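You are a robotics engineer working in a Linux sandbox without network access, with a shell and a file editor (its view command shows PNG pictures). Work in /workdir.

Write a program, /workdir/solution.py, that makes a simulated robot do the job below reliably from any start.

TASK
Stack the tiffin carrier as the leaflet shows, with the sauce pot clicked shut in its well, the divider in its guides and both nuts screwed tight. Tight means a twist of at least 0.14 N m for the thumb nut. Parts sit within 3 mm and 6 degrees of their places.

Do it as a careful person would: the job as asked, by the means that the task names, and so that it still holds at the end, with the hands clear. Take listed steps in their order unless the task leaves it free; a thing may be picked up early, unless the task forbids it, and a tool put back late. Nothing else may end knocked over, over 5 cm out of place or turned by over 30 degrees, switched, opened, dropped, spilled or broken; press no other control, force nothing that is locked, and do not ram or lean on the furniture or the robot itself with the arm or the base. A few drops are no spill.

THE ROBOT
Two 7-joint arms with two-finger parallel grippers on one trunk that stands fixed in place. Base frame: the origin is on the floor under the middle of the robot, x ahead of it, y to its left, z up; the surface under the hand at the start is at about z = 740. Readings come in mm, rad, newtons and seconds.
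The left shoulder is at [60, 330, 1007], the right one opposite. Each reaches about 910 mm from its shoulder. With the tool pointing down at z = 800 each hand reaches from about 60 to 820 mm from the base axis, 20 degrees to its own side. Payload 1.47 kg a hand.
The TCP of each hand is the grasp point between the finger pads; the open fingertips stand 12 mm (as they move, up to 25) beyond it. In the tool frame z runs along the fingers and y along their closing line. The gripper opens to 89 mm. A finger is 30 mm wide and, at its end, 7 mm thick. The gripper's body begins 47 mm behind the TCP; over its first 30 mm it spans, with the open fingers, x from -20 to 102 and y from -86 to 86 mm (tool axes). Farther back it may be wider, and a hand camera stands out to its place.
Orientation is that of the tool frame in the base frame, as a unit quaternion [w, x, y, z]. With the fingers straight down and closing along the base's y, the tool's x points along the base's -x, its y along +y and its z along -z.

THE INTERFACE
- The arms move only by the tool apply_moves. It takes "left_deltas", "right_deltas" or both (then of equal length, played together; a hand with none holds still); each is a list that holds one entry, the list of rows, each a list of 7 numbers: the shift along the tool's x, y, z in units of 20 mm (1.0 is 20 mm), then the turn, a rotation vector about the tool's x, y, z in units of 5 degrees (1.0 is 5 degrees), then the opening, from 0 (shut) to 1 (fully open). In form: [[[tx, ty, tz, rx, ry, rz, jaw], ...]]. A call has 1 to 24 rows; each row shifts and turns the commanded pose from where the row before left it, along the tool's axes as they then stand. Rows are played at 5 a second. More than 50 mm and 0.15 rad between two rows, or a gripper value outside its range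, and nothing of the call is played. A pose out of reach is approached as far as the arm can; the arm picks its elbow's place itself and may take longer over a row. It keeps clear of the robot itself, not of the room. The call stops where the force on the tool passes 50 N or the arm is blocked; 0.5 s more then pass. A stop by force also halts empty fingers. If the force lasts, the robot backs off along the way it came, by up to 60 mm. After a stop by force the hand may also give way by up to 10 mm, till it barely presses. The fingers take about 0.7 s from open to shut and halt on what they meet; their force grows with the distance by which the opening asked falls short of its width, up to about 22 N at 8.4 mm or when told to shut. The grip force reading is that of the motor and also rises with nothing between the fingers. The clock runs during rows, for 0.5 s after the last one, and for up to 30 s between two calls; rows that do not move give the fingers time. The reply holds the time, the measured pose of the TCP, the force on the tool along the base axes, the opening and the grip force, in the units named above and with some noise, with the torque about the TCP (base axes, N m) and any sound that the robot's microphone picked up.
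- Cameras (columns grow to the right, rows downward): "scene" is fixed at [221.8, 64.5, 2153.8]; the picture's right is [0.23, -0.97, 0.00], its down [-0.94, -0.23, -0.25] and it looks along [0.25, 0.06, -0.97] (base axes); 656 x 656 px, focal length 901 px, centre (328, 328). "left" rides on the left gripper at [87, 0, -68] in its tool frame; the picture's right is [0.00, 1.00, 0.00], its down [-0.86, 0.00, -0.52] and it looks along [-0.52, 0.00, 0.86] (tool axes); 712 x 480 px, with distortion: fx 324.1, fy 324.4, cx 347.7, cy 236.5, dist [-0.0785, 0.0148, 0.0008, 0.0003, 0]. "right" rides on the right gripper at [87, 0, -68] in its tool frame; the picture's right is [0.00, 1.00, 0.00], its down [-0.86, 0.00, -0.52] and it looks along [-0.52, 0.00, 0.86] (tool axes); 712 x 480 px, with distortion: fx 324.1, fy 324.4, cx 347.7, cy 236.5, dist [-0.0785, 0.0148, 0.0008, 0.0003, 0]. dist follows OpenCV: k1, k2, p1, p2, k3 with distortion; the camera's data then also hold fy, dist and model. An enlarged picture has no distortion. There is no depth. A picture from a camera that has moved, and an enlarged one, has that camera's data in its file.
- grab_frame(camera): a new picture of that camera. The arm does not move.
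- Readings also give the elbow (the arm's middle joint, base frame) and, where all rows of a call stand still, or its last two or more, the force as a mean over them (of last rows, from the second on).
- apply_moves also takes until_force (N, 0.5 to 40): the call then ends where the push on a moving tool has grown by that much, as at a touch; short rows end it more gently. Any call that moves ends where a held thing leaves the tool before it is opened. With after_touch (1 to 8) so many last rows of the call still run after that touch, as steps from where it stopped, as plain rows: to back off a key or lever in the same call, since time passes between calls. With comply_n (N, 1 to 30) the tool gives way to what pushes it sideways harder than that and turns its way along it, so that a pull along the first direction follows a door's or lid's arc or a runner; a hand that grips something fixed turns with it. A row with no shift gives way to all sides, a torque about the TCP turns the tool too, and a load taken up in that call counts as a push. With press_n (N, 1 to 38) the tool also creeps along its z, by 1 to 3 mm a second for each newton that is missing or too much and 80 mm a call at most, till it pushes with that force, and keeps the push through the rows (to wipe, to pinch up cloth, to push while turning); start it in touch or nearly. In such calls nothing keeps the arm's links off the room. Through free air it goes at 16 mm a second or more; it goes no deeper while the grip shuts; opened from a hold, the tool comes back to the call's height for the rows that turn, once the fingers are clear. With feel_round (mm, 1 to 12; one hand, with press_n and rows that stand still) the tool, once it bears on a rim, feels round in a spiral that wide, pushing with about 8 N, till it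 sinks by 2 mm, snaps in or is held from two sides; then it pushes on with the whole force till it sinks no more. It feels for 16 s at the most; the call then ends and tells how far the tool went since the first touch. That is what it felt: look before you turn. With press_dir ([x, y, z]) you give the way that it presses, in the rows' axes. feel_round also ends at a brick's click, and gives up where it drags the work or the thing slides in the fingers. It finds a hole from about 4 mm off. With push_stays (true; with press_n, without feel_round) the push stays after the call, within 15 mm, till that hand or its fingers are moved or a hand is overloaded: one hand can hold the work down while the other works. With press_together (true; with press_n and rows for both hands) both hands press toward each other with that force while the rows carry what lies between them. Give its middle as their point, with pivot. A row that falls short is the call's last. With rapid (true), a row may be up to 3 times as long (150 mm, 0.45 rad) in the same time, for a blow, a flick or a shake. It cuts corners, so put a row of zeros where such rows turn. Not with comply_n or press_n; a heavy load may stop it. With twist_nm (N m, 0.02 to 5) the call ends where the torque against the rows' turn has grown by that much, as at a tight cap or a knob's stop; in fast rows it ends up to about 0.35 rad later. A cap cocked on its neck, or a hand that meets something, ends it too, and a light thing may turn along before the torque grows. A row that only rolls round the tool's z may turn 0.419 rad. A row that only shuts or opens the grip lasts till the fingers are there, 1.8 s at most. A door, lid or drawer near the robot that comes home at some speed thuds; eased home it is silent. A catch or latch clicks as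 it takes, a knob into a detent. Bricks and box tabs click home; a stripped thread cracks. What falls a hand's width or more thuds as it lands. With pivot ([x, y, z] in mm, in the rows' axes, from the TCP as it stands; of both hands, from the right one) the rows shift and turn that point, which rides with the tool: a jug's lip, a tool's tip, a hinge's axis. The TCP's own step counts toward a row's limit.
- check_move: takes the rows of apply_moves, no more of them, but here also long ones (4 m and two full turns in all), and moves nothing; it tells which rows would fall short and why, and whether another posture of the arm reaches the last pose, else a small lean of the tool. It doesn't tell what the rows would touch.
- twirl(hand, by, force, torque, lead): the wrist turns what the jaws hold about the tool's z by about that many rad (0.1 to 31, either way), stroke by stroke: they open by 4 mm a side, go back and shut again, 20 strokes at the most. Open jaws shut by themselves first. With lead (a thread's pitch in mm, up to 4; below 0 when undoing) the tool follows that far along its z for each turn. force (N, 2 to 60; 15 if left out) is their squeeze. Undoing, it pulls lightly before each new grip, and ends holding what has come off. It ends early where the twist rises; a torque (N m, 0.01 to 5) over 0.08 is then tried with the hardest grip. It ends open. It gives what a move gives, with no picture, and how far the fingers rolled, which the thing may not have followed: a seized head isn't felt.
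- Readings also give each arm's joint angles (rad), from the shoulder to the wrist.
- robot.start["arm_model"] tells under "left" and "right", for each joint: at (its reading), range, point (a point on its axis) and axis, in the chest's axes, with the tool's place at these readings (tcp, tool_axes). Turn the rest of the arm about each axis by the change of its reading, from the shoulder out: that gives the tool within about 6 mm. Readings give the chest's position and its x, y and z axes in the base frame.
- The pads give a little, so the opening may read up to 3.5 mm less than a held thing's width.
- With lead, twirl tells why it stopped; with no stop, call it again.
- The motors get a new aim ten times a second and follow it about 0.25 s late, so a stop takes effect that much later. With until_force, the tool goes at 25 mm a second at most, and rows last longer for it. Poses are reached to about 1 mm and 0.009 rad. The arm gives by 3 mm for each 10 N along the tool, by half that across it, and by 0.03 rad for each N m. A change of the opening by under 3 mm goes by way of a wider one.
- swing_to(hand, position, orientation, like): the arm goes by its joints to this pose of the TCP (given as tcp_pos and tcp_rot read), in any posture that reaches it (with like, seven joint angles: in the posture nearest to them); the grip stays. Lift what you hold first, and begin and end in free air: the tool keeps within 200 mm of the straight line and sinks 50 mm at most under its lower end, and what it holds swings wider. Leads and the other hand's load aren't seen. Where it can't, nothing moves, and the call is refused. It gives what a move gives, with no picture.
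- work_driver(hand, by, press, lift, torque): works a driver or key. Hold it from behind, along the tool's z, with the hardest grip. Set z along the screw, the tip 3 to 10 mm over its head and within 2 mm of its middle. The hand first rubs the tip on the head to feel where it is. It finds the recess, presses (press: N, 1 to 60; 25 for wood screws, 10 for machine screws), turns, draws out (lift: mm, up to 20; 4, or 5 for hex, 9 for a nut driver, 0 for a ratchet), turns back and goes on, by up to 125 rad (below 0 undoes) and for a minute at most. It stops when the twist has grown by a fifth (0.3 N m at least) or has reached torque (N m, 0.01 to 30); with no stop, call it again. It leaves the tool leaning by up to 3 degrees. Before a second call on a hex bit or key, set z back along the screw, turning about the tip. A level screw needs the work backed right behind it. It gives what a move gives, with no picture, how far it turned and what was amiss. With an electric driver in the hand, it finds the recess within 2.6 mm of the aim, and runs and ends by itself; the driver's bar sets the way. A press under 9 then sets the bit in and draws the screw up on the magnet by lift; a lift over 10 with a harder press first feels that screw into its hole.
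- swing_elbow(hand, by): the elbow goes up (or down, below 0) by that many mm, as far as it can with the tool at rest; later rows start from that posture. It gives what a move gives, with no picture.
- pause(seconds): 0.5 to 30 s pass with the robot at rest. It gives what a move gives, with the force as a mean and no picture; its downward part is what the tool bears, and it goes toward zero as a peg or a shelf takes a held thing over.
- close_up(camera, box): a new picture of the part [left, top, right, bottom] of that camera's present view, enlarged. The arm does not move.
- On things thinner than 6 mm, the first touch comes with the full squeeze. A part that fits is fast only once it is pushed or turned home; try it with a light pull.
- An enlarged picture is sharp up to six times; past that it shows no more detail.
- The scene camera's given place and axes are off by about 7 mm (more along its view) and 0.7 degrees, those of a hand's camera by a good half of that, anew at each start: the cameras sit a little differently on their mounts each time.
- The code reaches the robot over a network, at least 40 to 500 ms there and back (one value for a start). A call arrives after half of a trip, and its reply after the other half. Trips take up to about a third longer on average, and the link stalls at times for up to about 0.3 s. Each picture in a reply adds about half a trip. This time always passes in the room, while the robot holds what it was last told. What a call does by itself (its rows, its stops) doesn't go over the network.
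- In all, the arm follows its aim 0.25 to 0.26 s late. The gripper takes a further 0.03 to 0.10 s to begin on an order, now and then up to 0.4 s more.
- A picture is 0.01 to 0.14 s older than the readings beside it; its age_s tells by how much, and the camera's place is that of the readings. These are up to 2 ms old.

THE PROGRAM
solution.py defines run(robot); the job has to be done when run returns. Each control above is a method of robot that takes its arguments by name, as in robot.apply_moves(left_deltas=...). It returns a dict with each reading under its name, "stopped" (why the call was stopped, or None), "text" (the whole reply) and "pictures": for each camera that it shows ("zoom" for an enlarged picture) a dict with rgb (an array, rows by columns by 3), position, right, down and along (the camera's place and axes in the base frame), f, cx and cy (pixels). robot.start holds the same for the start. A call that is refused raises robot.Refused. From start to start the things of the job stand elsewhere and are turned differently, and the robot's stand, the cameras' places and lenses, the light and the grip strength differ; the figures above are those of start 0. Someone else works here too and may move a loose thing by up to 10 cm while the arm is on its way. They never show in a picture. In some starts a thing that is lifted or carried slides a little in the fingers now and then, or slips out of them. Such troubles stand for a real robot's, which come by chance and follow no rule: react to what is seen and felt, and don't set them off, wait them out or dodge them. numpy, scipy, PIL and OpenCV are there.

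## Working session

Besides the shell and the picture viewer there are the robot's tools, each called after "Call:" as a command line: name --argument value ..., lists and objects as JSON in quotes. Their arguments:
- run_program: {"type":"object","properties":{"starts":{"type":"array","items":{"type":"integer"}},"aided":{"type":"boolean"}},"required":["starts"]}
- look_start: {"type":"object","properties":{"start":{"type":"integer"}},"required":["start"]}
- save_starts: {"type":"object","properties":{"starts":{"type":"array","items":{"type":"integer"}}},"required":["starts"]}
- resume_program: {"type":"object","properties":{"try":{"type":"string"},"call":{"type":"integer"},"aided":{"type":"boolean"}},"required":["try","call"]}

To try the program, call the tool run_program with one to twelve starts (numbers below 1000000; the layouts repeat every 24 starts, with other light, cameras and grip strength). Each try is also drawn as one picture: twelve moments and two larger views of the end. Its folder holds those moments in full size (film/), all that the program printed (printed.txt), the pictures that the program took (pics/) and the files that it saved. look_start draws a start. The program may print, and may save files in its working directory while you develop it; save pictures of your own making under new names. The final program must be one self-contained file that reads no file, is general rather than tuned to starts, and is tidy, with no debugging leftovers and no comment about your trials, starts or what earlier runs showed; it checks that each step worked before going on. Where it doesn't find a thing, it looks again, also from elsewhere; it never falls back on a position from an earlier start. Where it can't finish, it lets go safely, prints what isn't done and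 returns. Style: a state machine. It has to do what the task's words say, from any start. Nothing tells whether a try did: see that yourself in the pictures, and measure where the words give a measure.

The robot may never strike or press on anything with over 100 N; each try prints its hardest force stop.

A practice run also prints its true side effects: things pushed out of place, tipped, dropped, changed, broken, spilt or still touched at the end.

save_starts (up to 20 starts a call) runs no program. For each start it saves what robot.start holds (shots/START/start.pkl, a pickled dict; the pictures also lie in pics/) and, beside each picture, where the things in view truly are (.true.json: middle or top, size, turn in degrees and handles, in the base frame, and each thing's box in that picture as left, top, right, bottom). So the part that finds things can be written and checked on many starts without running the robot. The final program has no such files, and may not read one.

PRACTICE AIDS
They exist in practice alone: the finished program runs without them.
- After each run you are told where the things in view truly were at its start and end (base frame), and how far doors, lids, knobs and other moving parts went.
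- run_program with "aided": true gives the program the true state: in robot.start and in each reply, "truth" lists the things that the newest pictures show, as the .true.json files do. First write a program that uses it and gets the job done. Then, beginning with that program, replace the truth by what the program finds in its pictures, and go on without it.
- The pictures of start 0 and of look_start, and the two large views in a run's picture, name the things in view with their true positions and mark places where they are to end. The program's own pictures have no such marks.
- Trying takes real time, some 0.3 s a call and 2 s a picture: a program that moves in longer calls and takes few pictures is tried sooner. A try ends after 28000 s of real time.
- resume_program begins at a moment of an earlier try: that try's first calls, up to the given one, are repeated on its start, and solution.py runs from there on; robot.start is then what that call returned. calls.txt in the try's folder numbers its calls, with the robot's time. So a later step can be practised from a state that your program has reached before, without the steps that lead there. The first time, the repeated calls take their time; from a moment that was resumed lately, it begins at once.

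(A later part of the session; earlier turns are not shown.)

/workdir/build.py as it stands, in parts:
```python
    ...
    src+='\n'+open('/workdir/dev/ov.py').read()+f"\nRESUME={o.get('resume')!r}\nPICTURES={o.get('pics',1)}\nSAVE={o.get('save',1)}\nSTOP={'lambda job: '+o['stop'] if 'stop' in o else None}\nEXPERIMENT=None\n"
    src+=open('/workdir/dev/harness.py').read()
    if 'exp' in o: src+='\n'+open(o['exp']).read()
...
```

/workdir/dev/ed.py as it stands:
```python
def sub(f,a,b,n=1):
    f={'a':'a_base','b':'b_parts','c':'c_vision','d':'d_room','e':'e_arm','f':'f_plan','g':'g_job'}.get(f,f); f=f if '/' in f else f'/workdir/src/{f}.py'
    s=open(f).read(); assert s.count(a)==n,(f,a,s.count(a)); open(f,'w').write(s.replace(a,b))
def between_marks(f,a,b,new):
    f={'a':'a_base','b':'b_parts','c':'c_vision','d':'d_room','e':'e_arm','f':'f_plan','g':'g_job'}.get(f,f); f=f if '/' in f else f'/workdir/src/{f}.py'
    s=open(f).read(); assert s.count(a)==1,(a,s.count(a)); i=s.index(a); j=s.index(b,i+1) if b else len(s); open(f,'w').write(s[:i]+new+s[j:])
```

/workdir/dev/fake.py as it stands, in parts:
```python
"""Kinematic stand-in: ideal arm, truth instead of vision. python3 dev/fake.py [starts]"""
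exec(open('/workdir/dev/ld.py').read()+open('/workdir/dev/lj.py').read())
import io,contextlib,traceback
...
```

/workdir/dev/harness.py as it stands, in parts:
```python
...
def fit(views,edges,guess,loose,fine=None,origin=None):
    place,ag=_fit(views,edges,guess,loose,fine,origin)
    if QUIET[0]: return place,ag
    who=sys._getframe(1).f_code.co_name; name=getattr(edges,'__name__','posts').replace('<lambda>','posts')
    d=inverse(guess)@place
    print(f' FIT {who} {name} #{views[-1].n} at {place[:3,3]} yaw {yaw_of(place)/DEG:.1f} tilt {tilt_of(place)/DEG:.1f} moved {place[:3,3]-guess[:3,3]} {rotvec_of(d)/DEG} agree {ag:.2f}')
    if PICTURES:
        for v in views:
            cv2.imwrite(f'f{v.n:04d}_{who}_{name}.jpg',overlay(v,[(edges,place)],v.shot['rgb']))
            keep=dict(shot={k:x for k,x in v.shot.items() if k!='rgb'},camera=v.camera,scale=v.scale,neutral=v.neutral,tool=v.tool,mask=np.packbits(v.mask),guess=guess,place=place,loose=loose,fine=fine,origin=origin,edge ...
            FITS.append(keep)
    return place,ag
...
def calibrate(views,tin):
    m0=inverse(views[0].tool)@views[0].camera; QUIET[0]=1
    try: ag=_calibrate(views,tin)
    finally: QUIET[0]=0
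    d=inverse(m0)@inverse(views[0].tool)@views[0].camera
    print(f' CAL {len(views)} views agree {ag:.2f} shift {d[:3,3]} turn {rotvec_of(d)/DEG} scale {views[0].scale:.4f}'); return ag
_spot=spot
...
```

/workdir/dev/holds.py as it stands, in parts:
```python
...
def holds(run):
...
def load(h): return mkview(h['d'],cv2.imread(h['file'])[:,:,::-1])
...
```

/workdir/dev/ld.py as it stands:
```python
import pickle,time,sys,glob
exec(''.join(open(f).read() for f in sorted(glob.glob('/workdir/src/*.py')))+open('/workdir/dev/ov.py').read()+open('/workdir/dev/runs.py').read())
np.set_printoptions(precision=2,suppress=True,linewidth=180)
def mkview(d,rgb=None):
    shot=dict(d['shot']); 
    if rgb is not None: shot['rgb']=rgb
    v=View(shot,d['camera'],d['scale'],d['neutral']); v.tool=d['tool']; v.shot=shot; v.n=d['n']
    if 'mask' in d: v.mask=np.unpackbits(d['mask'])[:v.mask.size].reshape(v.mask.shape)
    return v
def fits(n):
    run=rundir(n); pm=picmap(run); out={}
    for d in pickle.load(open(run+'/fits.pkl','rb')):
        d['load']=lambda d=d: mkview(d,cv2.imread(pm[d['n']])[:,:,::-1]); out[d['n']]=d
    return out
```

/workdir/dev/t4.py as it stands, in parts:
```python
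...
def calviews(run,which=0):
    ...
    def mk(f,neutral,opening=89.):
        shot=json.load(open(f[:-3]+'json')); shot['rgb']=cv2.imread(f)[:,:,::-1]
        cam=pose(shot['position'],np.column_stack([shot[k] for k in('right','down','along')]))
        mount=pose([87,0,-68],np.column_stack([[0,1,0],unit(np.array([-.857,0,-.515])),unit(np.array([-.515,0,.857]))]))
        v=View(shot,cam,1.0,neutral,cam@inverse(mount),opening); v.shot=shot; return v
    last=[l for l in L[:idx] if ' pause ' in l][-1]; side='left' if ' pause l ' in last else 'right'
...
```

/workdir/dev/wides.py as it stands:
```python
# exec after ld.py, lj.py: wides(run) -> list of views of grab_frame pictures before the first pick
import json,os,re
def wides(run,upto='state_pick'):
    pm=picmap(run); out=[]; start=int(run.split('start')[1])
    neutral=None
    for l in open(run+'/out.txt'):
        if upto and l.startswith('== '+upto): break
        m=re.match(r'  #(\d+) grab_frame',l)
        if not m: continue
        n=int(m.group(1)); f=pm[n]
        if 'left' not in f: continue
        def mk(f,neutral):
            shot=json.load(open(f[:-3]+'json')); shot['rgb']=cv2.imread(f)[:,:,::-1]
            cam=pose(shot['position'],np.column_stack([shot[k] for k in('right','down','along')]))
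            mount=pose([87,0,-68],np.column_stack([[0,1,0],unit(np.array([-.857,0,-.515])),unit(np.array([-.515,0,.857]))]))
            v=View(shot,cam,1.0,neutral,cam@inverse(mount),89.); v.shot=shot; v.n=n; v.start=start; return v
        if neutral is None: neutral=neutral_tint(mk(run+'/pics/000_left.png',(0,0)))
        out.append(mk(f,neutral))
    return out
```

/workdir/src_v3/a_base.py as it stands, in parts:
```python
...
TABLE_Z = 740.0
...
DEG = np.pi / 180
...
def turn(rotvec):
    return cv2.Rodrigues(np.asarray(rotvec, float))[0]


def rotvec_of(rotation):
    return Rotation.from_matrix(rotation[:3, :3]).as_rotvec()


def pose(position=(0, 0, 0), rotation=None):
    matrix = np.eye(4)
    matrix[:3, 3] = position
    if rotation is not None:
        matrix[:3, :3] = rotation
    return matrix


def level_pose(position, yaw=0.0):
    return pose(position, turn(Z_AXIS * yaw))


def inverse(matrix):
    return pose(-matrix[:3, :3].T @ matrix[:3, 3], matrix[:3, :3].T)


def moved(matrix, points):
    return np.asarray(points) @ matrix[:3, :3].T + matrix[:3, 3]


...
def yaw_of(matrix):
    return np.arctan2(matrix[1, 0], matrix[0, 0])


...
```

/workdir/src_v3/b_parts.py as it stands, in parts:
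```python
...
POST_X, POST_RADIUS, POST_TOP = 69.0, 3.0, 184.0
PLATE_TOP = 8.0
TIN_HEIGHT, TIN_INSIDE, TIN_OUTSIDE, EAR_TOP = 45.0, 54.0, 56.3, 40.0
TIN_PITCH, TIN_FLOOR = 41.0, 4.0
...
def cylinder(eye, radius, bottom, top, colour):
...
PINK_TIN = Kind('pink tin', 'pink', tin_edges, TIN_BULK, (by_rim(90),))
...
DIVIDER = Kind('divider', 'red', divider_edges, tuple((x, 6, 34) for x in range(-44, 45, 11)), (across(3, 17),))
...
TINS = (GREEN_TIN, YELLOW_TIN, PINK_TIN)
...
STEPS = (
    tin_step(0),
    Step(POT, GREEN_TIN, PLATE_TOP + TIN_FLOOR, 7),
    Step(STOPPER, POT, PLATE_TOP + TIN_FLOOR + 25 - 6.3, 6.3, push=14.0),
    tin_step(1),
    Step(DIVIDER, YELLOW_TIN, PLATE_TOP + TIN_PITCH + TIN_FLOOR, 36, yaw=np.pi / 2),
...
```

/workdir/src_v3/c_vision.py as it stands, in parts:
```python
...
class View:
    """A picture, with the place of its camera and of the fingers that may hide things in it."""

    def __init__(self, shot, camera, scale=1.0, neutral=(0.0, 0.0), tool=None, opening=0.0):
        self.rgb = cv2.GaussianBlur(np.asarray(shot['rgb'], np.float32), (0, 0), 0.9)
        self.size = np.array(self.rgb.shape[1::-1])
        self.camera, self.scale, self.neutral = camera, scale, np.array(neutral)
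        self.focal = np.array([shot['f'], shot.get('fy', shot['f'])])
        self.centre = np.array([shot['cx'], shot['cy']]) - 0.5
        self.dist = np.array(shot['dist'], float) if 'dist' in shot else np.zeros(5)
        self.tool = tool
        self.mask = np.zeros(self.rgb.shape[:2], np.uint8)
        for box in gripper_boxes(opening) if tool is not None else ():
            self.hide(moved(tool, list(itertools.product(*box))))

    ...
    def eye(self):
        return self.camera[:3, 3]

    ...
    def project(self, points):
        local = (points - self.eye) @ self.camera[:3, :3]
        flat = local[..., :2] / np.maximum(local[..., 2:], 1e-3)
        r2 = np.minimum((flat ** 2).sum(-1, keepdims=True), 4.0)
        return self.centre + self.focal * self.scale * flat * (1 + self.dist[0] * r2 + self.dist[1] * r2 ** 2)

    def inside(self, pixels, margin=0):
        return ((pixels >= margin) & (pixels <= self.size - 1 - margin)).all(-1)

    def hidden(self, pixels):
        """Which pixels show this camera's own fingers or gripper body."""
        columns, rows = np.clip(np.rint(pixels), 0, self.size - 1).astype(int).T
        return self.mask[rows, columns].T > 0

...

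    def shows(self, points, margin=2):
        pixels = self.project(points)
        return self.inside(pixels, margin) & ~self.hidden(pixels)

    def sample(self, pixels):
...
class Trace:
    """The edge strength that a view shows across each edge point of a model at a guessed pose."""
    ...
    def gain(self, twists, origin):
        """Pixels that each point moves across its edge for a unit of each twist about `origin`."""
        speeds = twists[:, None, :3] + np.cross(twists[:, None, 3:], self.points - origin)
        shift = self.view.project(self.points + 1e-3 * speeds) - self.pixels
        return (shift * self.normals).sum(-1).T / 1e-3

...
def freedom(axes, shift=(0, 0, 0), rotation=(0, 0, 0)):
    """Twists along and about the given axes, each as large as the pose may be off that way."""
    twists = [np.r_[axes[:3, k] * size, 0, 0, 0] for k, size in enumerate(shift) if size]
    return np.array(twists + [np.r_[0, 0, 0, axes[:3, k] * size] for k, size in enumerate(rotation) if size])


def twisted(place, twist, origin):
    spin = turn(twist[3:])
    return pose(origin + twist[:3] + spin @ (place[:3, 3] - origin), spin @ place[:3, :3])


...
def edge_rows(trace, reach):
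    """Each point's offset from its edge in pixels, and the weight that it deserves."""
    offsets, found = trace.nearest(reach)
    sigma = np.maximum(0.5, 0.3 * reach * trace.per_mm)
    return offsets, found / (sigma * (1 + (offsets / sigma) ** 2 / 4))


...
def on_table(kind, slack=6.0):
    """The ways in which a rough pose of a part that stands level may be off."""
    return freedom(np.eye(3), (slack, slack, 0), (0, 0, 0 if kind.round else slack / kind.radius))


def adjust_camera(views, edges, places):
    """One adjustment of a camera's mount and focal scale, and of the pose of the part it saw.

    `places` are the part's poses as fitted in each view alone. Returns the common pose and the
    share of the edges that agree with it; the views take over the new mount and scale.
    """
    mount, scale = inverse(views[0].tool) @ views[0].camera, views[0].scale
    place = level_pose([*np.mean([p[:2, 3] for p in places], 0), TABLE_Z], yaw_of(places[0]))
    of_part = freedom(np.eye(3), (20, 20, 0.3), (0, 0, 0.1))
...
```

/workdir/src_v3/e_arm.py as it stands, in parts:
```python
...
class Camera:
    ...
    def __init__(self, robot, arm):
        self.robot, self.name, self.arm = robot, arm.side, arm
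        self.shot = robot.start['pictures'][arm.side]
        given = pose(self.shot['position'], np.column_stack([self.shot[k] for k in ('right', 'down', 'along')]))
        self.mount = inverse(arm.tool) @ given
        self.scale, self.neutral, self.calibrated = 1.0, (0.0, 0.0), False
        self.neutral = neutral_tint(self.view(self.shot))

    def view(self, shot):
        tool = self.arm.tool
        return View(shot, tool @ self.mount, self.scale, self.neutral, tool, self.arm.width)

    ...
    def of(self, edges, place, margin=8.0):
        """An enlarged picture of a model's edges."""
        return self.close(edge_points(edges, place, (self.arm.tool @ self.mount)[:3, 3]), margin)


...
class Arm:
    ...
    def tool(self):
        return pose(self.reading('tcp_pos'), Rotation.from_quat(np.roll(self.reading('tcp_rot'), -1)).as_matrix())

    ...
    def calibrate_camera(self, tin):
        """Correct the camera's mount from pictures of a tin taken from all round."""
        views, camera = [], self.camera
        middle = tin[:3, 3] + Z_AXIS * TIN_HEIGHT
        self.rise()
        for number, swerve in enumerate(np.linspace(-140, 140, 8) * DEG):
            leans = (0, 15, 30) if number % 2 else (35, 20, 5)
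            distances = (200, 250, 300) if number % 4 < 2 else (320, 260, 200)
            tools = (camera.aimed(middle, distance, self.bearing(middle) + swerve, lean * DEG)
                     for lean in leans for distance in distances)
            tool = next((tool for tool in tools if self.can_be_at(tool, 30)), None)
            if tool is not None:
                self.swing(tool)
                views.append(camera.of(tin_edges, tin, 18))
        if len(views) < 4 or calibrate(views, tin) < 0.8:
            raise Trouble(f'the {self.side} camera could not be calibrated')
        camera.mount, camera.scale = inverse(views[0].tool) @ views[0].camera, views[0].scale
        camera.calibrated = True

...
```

```bash
cd /workdir; cat > dev/e1.py <<'E'
exec(open('dev/ed.py').read())
# ---- View: no scale, screens
sub('c','''    """A picture, with the place of its camera and of the fingers that may hide things in it."""

    def __init__(self, shot, camera, scale=1.0, neutral=(0.0, 0.0), tool=None, opening=0.0):''',
'''    """A picture, with the place of its camera and what may hide things in it.

    That is the hand's own gripper, and `screens`: upright cylinders as (x, y, radius, top).
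    """

    def __init__(self, shot, camera, neutral=(0.0, 0.0), tool=None, opening=0.0):''')
sub('c','self.camera, self.scale, self.neutral = camera, scale, np.array(neutral)','self.camera, self.neutral, self.tool, self.screens = camera, np.array(neutral), tool, ()')
sub('c','''        self.tool = tool
        self.mask''','''        self.mask''')
sub('c','self.focal * self.scale * flat','self.focal * flat')
sub('c','''    def shows(self, points, margin=2):
        pixels = self.project(points)
        return self.inside(pixels, margin) & ~self.hidden(pixels)
''','''    def screened(self, points, x, y, radius, top):
        """Which points lie behind the wall of an upright cylinder."""
        start, ray = points[..., :2] - (x, y), self.eye - points
        a, b, c = (ray[..., :2] ** 2).sum(-1), (start * ray[..., :2]).sum(-1), (start ** 2).sum(-1) - radius ** 2
        share = (-b - np.sign(c) * np.sqrt(np.abs(b * b - a * c))) / np.maximum(a, 1e-9)
        return (b * b > a * c) & (share > 0) & (share < 1) & (points[..., 2] + share * ray[..., 2] < top)

    def shows(self, points, margin=2):
        pixels = self.project(points)
        shown = self.inside(pixels, margin) & ~self.hidden(pixels)
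        for screen in self.screens:
            shown &= ~self.screened(points, *screen)
        return shown
''')
between_marks('c','def adjust_camera(',None,'''def fit_roughly(view, kind, guess, slack):
    """Fit a part that stands level to a view whose camera may be off along its own axis too."""
    place = fit([view], kind.edges, guess, on_table(kind, slack))[0]
    return fit([view], kind.edges, place, freedom(view.camera, (slack / 3, slack / 3, 1.2 * slack)),
               freedom(np.eye(3), (slack, slack, slack), np.array([0.002, 0.002, 0.01]) * slack))


def adjust_camera(views, edges, places):
    """One adjustment of a camera's mount, and of the pose of the part that it saw.

    `places` are the part's poses as fitted in each view alone. Returns the common pose and the
    share of the edges that agree with it; the views take over the new mount.
    """
    mount = inverse(views[0].tool) @ views[0].camera
    place = level_pose([*np.mean([p[:2, 3] for p in places], 0), TABLE_Z], yaw_of(places[0]))
    of_part = freedom(np.eye(3), (20, 20, 0.3), (0, 0, 0.1))
    traces = [Trace(view, edges, alone, 1.2) for view, alone in zip(views, places)]
    sightings = []
    for trace, alone in zip(traces, places):
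        offsets, weights = edge_rows(trace, 0.5)
        sightings.append((moved(inverse(alone), trace.points), trace.pixels + offsets[:, None] * trace.normals,
                          0.15 * weights))
    total = np.zeros(10)
    for _ in range(4):
        rows, wanted, agree = [np.eye(10)], [-total], []
        for view, trace, (points, seen, weights) in zip(views, traces, sightings):
            trace.points = moved(place, points)
            trace.pixels = view.project(trace.points)
            offsets = ((seen - trace.pixels) * trace.normals).sum(1)
            of_camera = freedom(view.camera, (5, 5, 5), (0.01, 0.01, 0.01))
            gains = [trace.gain(of_part, place[:3, 3]), -trace.gain(of_camera, view.eye)]
            rows.append(np.hstack(gains) * weights[:, None])
            wanted.append(offsets * weights)
            agree += list(np.abs(offsets) < 0.5 * trace.per_mm)
        step = np.linalg.lstsq(np.vstack(rows), np.concatenate(wanted), rcond=None)[0]
        total += step
        place = twisted(place, step[:4] @ of_part, place[:3, 3])
        mount = mount @ pose(5 * step[4:7], turn(0.01 * step[7:]))
        for view in views:
            view.camera = view.tool @ mount
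    return place, np.mean(agree)


def calibrate(views, tin):
    """Correct the views' camera from how they show a tin; returns the share of edges that agree."""
    for slack in (15, 4, 2, 1):
        places = [fit_roughly(view, PINK_TIN, tin, slack)[0] for view in views]
        tin, agreement = adjust_camera(views, tin_edges, places)
    return agreement


def clarity(view, edges, place):
    """How strongly the model's edges show at this pose."""
    trace = Trace(view, edges, place, 1.0)
    near = np.abs(trace.offsets) <= 0.35 * trace.per_mm[:, None]
    return np.log1p(trace.strength * near).max(1).sum() / max(len(near), 30)


def slides(kind, tool, hold, size):
    """The twists by which a part may slide along the pads, out of them, and tip between them.

    A tin turns as its curved wall slides along. The divider is seen edge on, so its tipping does not show.
    """
    along, out, tip = freedom(tool, (size, 0, size), (0, 0.02 * size, 0))
    if kind in TINS:
        along[3:] = tool[:3, 2] * size / hold[1, 3]
    return np.array([along, out] if kind is DIVIDER else [along, out, tip])


def read_hold(view, kind, guess, slack):
    """A held part's pose in the tool's frame as the picture has it, and how well the edges agree."""
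    fine = np.vstack([slides(kind, view.tool, guess, 2), freedom(view.tool, (0.5, 0.3, 0), (0.01, 0, 0.01))])
    place, agreement = fit([view], kind.edges, view.tool @ guess, slides(kind, view.tool, guess, slack), fine,
                           view.tool[:3, 3])
    return inverse(view.tool) @ place, agreement
''')
sub('e','''        self.scale, self.neutral, self.calibrated = 1.0, (0.0, 0.0), False''','''        self.neutral, self.calibrated = (0.0, 0.0), False''')
sub('e','tool @ self.mount, self.scale, self.neutral,','tool @ self.mount, self.neutral,')
sub('e','''        camera.mount, camera.scale = inverse(views[0].tool) @ views[0].camera, views[0].scale
        camera.calibrated = True''','''        camera.mount, camera.calibrated = inverse(views[0].tool) @ views[0].camera, True''')
sub('e','camera.of(tin_edges, tin, 18)','camera.of(tin_edges, tin, 22)')
sub('/workdir/dev/ld.py',"View(shot,d['camera'],d['scale'],d['neutral'])","View(shot,d['camera'],d['neutral'])")
sub('/workdir/dev/ld.py',"    if 'mask' in d:","    v.screens=d.get('screens',())\n    if 'mask' in d:")
sub('/workdir/dev/harness.py',"scale=v.scale,","screens=v.screens,")
sub('/workdir/dev/harness.py'," scale {views[0].scale:.4f}","")
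sub('/workdir/dev/t4.py',"cam,1.0,neutral","cam,neutral")
sub('/workdir/dev/wides.py',"cam,1.0,neutral","cam,neutral")
E
python3 dev/e1.py; cat > dev/t12.py <<'E'
exec(open('dev/holds.py').read())
H=pickle.load(open('dev/holds.pkl','rb')); out=[]
part=int(sys.argv[1])
for r in sorted({h['run'] for h in H})[part::2]:
  for h in [h for h in H if h['run']==r]:
    v=load(h); kind=STEPS[h['step']].kind; fr=h['frame']; h['d']['scale']
    v.focal=v.focal*h['d']['scale']
    tins=sum(s.kind in TINS for s in STEPS[:h['step']])
    v.screens=[(*moved(fr,[x,0,0])[:2],POST_RADIUS+1,TABLE_Z+POST_TOP+1) for x in(-POST_X,POST_X)]
    if tins: v.screens.append((*fr[:2,3],TIN_INSIDE-1,TABLE_Z+PLATE_TOP+(tins-1)*TIN_PITCH+TIN_HEIGHT+1))
    if h['first']:
        P=[d for d in pickle.load(open(r+'/fits.pkl','rb')) if d['n']==h['n'] and d['who']=='take_hold'][0]['place']
        ref=read_hold(v,kind,inverse(v.tool)@P,1)[0]
    row=dict(run=r[-7:],n=h['n'],kind=kind.name,state=h['state'],c0=clarity(v,kind.edges,v.tool@ref))
    for name,s in(('still',1),('mid',4),('wide',10)):
        p,a=read_hold(v,kind,ref,s); d=p@inverse(ref)
        row[name]=(clarity(v,kind.edges,v.tool@p),a,np.linalg.norm(moved(p,kind.outline)-moved(ref,kind.outline),axis=1).max(),d[:3,3],rotvec_of(d)/DEG)
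    out.append(row)
pickle.dump(out,open(f'/tmp/h{part}.pkl','wb'))
E
export OMP_NUM_THREADS=1; time (python3 dev/t12.py 0 & python3 dev/t12.py 1; wait)
cat > dev/t13.py <<'E'
import pickle,numpy as np
np.set_printoptions(precision=1,suppress=True)
R=pickle.load(open('/tmp/h0.pkl','rb'))+pickle.load(open('/tmp/h1.pkl','rb'))
for k in dict.fromkeys(r['kind'] for r in R):
    for st in('align','enter','seat'):
        Q=[r for r in R if r['kind']==k and r['state']==st]
        if Q: print(k,st,len(Q),'still: agree min %.2f med %.2f, slide med %.1f max %.1f'%(min(r['still'][1] for r in Q),np.median([r['still'][1] for r in Q]),np.median([r['still'][2] for r in Q]),max(r['still'][2] for r in Q)))
for r in R:
    b=max(('still','mid','wide'),key=lambda n:r[n][0])
    if r[b][2]>1.5 and r[b][0]>r['still'][0]+0.05: print(r['run'],r['n'],r['kind'],r['state'],'c0 %.2f still %.2f/%.2f'%(r['c0'],*r['still'][:2]),b,'%.2f/%.2f slide %.1f'%r[b][:3],*r[b][3:])
E
python3 dev/t13.py
```

```text
green tin align 8 still: agree min 0.46 med 0.95, slide med 0.9 max 4.5
green tin enter 16 still: agree min 0.37 med 0.91, slide med 1.1 max 4.7
green tin seat 12 still: agree min 0.32 med 0.67, slide med 3.9 max 6.2
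sauce pot align 6 still: agree min 0.97 med 0.98, slide med 0.1 max 0.3
sauce pot enter 6 still: agree min 0.95 med 0.98, slide med 0.3 max 0.3
sauce pot seat 6 still: agree min 0.79 med 0.81, slide med 0.2 max 1.1
stopper align 6 still: agree min 0.92 med 0.98, slide med 0.2 max 0.5
stopper enter 6 still: agree min 0.97 med 0.98, slide med 0.4 max 0.8
yellow tin align 11 still: agree min 0.62 med 0.80, slide med 0.7 max 2.2
yellow tin enter 22 still: agree min 0.60 med 0.81, slide med 0.9 max 3.2
yellow tin seat 18 still: agree min 0.70 med 0.81, slide med 1.5 max 2.9
divider align 22 still: agree min 0.57 med 0.68, slide med 1.2 max 2.4
divider enter 42 still: agree min 0.47 med 0.60, slide med 1.1 max 5.5
divider seat 14 still: agree min 0.13 med 0.13, slide med 0.3 max 1.7
pink tin align 5 still: agree min 0.88 med 0.94, slide med 1.3 max 2.6
pink tin enter 10 still: agree min 0.85 med 0.93, slide med 1.4 max 2.3
pink tin seat 4 still: agree min 0.82 med 0.92, slide med 1.4 max 2.3
lid align 4 still: agree min 0.81 med 0.82, slide med 0.2 max 0.5
lid enter 4 still: agree min 0.98 med 0.98, slide med 0.2 max 0.3
lid seat 4 still: agree min 0.88 med 0.94, slide med 0.2 max 0.4
handle align 4 still: agree min 0.82 med 0.92, slide med 1.2 max 2.0
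handle enter 8 still: agree min 0.88 med 0.95, slide med 1.1 max 1.7
handle seat 4 still: agree min 0.91 med 0.92, slide med 1.6 max 2.1
nut align 7 still: agree min 1.00 med 1.00, slide med 0.2 max 0.3
nut enter 14 still: agree min 0.97 med 1.00, slide med 0.2 max 0.5
_start1 157 green tin seat c0 0.54 still 0.83/0.32 wide 1.66/0.73 slide 10.3 [-1.6 -0.3 -1. ] [-0.1  5.7  0.7]
_start1 161 green tin seat c0 0.56 still 1.03/0.43 wide 1.53/0.75 slide 10.8 [-1.2 -0.2 -1.6] [-0.2  5.6  0.8]
_start1 165 green tin seat c0 0.56 still 0.98/0.43 wide 1.57/0.70 slide 10.3 [-1.  -0.1 -1.7] [-0.2  5.2  0.7]
_start1 172 green tin align c0 0.51 still 0.79/0.46 wide 1.16/0.64 slide 7.9 [ 0.6  0.  -0.5] [ 0.2  4.3 -0.5]
_start1 177 green tin enter c0 0.57 still 0.74/0.40 wide 1.08/0.67 slide 7.9 [ 0.9 -0.1  1. ] [ 0.5  4.4 -1.1]
_start1 181 green tin enter c0 0.49 still 0.77/0.37 wide 1.15/0.72 slide 6.7 [1.6 0.1 0.8] [ 0.6  3.6 -1.7]
_start1 186 green tin seat c0 0.55 still 0.88/0.45 mid 1.39/0.70 slide 7.3 [ 0.9 -0.   0.6] [ 0.7  4.1 -1.1]
_start3 253 sauce pot seat c0 1.53 still 1.53/0.80 mid 1.59/0.86 slide 4.1 [-1.8 -0.   2.1] [-0. -2.  0.]
_start3 516 divider align c0 1.50 still 1.50/0.60 wide 1.57/0.63 slide 2.9 [-1.  -0.   2.8] [ 0. -0. -0.]
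_start3 521 divider enter c0 1.41 still 1.50/0.53 wide 1.65/0.57 slide 2.6 [-0.9  0.   2.3] [-0.3  0.  -0.2]
_start3 538 divider align c0 1.53 still 1.53/0.63 wide 1.67/0.67 slide 1.9 [-0.6  0.   1.8] [ 0.  -0.  -0.1]
_start3 543 divider enter c0 1.46 still 1.40/0.57 wide 1.49/0.60 slide 2.4 [-0.8 -0.1  2.3] [-0.3 -0.  -0. ]
_start3 547 divider enter c0 1.19 still 1.16/0.60 wide 1.23/0.60 slide 2.1 [-0.7 -0.1  2. ] [-0.3 -0.   0. ]
_start3 560 divider align c0 1.21 still 1.34/0.80 mid 1.41/0.73 slide 3.9 [-1.3  0.   3.5] [-0.5 -0.  -0.3]
_start3 565 divider enter c0 1.42 still 1.39/0.57 wide 1.48/0.60 slide 2.7 [-0.9 -0.1  2.5] [-0.1 -0.   0. ]
_start3 588 divider align c0 1.48 still 1.54/0.57 wide 1.62/0.67 slide 2.8 [-0.9  0.1  2.6] [-0.2 -0.  -0.3]
_start3 593 divider enter c0 1.39 still 1.34/0.53 wide 1.43/0.60 slide 2.4 [-0.8 -0.1  2.2] [-0.3 -0.  -0. ]
_start3 618 divider enter c0 1.26 still 1.20/0.67 wide 1.27/0.67 slide 2.3 [-0.8 -0.1  2.1] [-0.4  0.  -0.1]
_start3 624 divider align c0 1.53 still 1.52/0.67 mid 1.74/0.67 slide 2.1 [-0.7  0.   2. ] [ 0.  -0.  -0.1]
_start3 629 divider enter c0 1.45 still 1.40/0.57 wide 1.64/0.60 slide 2.8 [-0.9 -0.   2.6] [-0.2  0.  -0.1]
_start3 647 divider retake c0 0.33 still 0.32/0.13 wide 0.40/0.17 slide 2.3 [-0.   0.2  2.3] [-0.1  0.  -0.2]
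_start3 663 divider enter c0 1.26 still 1.39/0.67 mid 1.52/0.63 slide 4.6 [-3.3  0.   3.1] [ 0.9 -0.   0.1]
_start3 688 divider seat c0 0.49 still 0.40/0.30 wide 0.73/0.33 slide 2.3 [-2.3  0.1 -0.1] [-0.2  0.   0.2]
_start7 248 green tin seat c0 0.71 still 1.05/0.58 mid 1.37/0.68 slide 7.6 [-0.3  0.1 -3.3] [-0.8 -3.2  1. ]
_start7 252 green tin seat c0 0.69 still 1.11/0.65 wide 1.34/0.66 slide 7.2 [-0.6  0.  -3.3] [-0.7 -2.8  1.2]
_start7 256 green tin seat c0 0.70 still 1.22/0.70 mid 1.43/0.69 slide 6.7 [-0.2  0.2 -3.4] [-0.8 -2.6  0.9]
_start7 263 green tin align c0 0.68 still 1.17/0.49 mid 1.78/0.78 slide 6.5 [ 1.9 -0.1 -0.1] [ 0.2 -3.8 -1. ]
_start7 268 green tin enter c0 0.68 still 1.16/0.65 mid 1.73/0.77 slide 6.9 [ 2.  -0.1 -0.2] [ 0.1 -4.  -1.2]
_start7 272 green tin enter c0 0.67 still 1.09/0.70 mid 1.32/0.71 slide 6.0 [-0.8  0.2 -3.4] [-0.9 -2.1  1.5]
_start7 278 green tin seat c0 0.75 still 1.20/0.69 mid 1.63/0.78 slide 7.6 [ 2.1  0.2 -0.2] [ 0.1 -4.3 -1.5]
_start7 315 sauce pot seat c0 1.57 still 1.56/0.81 wide 1.63/0.81 slide 3.6 [-1.7 -0.   1.8] [-0.  -1.7  0. ]
start17 336 divider align c0 2.00 still 1.93/0.80 wide 2.20/0.87 slide 4.1 [-1.3  0.1  3.9] [ 0.3 -0.   0.1]
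start17 345 divider enter c0 1.36 still 2.01/0.88 wide 2.19/0.80 slide 5.7 [-4.1 -0.   3.8] [0.6 0.  0.2]
start17 349 divider seat c0 0.60 still 0.80/0.33 mid 0.87/0.37 slide 1.7 [0.  0.1 1.7] [-0.1  0.  -0.2]
start17 394 pink tin seat c0 1.68 still 1.76/1.00 wide 1.88/0.88 slide 2.1 [-0.2 -0.1  0.6] [-0.2  0.8 -0.6]
_start6 625 divider enter c0 1.51 still 1.46/0.57 wide 1.53/0.60 slide 2.0 [-0.6 -0.2  1.8] [-0.1  0.   0.3]
_start6 629 divider enter c0 1.01 still 1.07/0.57 wide 1.36/0.57 slide 3.6 [-3.4  0.1  0.8] [ 0.8 -0.  -0.1]
_start8 245 yellow tin align c0 0.72 still 1.37/0.62 mid 1.75/0.91 slide 5.1 [-2.4 -0.   1.1] [-0.5 -0.6  2.8]
_start8 250 yellow tin enter c0 0.70 still 1.36/0.60 mid 1.72/0.84 slide 4.9 [-2.5 -0.1  1.4] [-0.3 -0.5  2.8]
_start8 255 yellow tin enter c0 0.72 still 1.49/0.63 mid 1.78/0.83 slide 4.7 [-2.3  0.   1.2] [-0.1 -0.6  2.7]
_start8 377 divider pick c0 1.38 still 1.38/0.80 mid 1.45/0.83 slide 1.8 [-0.6  0.1  1.7] [0.1 0.  0. ]
_start8 383 divider align c0 1.17 still 1.13/0.67 mid 1.45/0.77 slide 3.0 [-2.9 -0.1  0.1] [-0.6 -0.  -0.2]
_start8 409 divider enter c0 1.32 still 1.23/0.73 mid 1.40/0.80 slide 1.6 [1.1 0.1 0.9] [0.6 0.  0.1]
_start8 473 divider enter c0 1.42 still 1.47/0.80 wide 1.60/0.87 slide 5.1 [-3.1 -0.2  4. ] [-0.4 -0.  -0.1]
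_start8 477 divider enter c0 1.07 still 1.31/0.60 mid 1.47/0.80 slide 4.4 [-2.9 -0.1  3.2] [-0.1  0.  -0.3]
_start8 491 divider align c0 0.91 still 0.92/0.73 mid 1.27/0.67 slide 3.3 [-2.5 -0.3  2.2] [-0.5 -0.  -0.2]
_start8 496 divider enter c0 1.18 still 1.39/0.73 wide 1.44/0.70 slide 7.7 [-4.1  0.   6.4] [ 0.2  0.  -0.1]
_start8 501 divider enter c0 0.96 still 1.01/0.63 wide 1.89/0.70 slide 8.2 [-7.6 -0.1  2.9] [-0.7 -0.  -0.2]
_start8 515 divider align c0 0.92 still 1.02/0.80 wide 1.43/0.73 slide 9.9 [-7.  -0.1  6.9] [-0.5 -0.  -0.1]
_start8 520 divider enter c0 1.20 still 1.47/0.80 wide 1.77/0.90 slide 9.5 [-4.8  0.   8.2] [ 0.   0.  -0.1]
_start8 524 divider enter c0 1.14 still 1.02/0.80 wide 1.67/0.73 slide 5.4 [-3.4 -0.1  4.1] [-0.5 -0.  -0.4]
_start8 538 divider align c0 0.91 still 1.21/0.94 wide 1.40/0.80 slide 5.5 [-3.5 -0.2  4.1] [-0.6 -0.  -0.2]
_start8 543 divider enter c0 1.15 still 1.42/0.70 wide 1.63/0.90 slide 9.0 [-4.8 -0.   7.5] [-0.1 -0.  -0.1]
_start8 548 divider enter c0 1.06 still 1.28/0.47 wide 1.82/0.83 slide 9.1 [-9.  -0.3 -0.8] [-0.9 -0.  -0.3]
_start8 559 divider enter c0 1.05 still 1.65/0.80 wide 1.75/0.77 slide 6.8 [-4.1 -0.1  5.4] [-0.1  0.  -0.2]
_start8 570 divider align c0 1.05 still 1.30/0.83 wide 1.40/0.60 slide 6.7 [-2.2  0.   6.2] [-0.4  0.  -0.6]
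_start8 575 divider enter c0 1.05 still 1.46/0.57 mid 1.62/0.67 slide 5.0 [-3.4 -0.4  3.6] [-0.6 -0.  -0.1]
_start8 580 divider enter c0 1.22 still 1.27/0.81 wide 1.60/0.50 slide 10.8 [-6.4 -0.1  8.5] [-0.4 -0.  -0.5]
_start8 587 divider give_up c0 0.93 still 1.51/0.67 wide 1.71/0.73 slide 12.3 [-10.   -0.3   7. ] [-0.5 -0.  -0.1]
real	0m50.879s
user	1m25.662s
sys	0m4.404s
```

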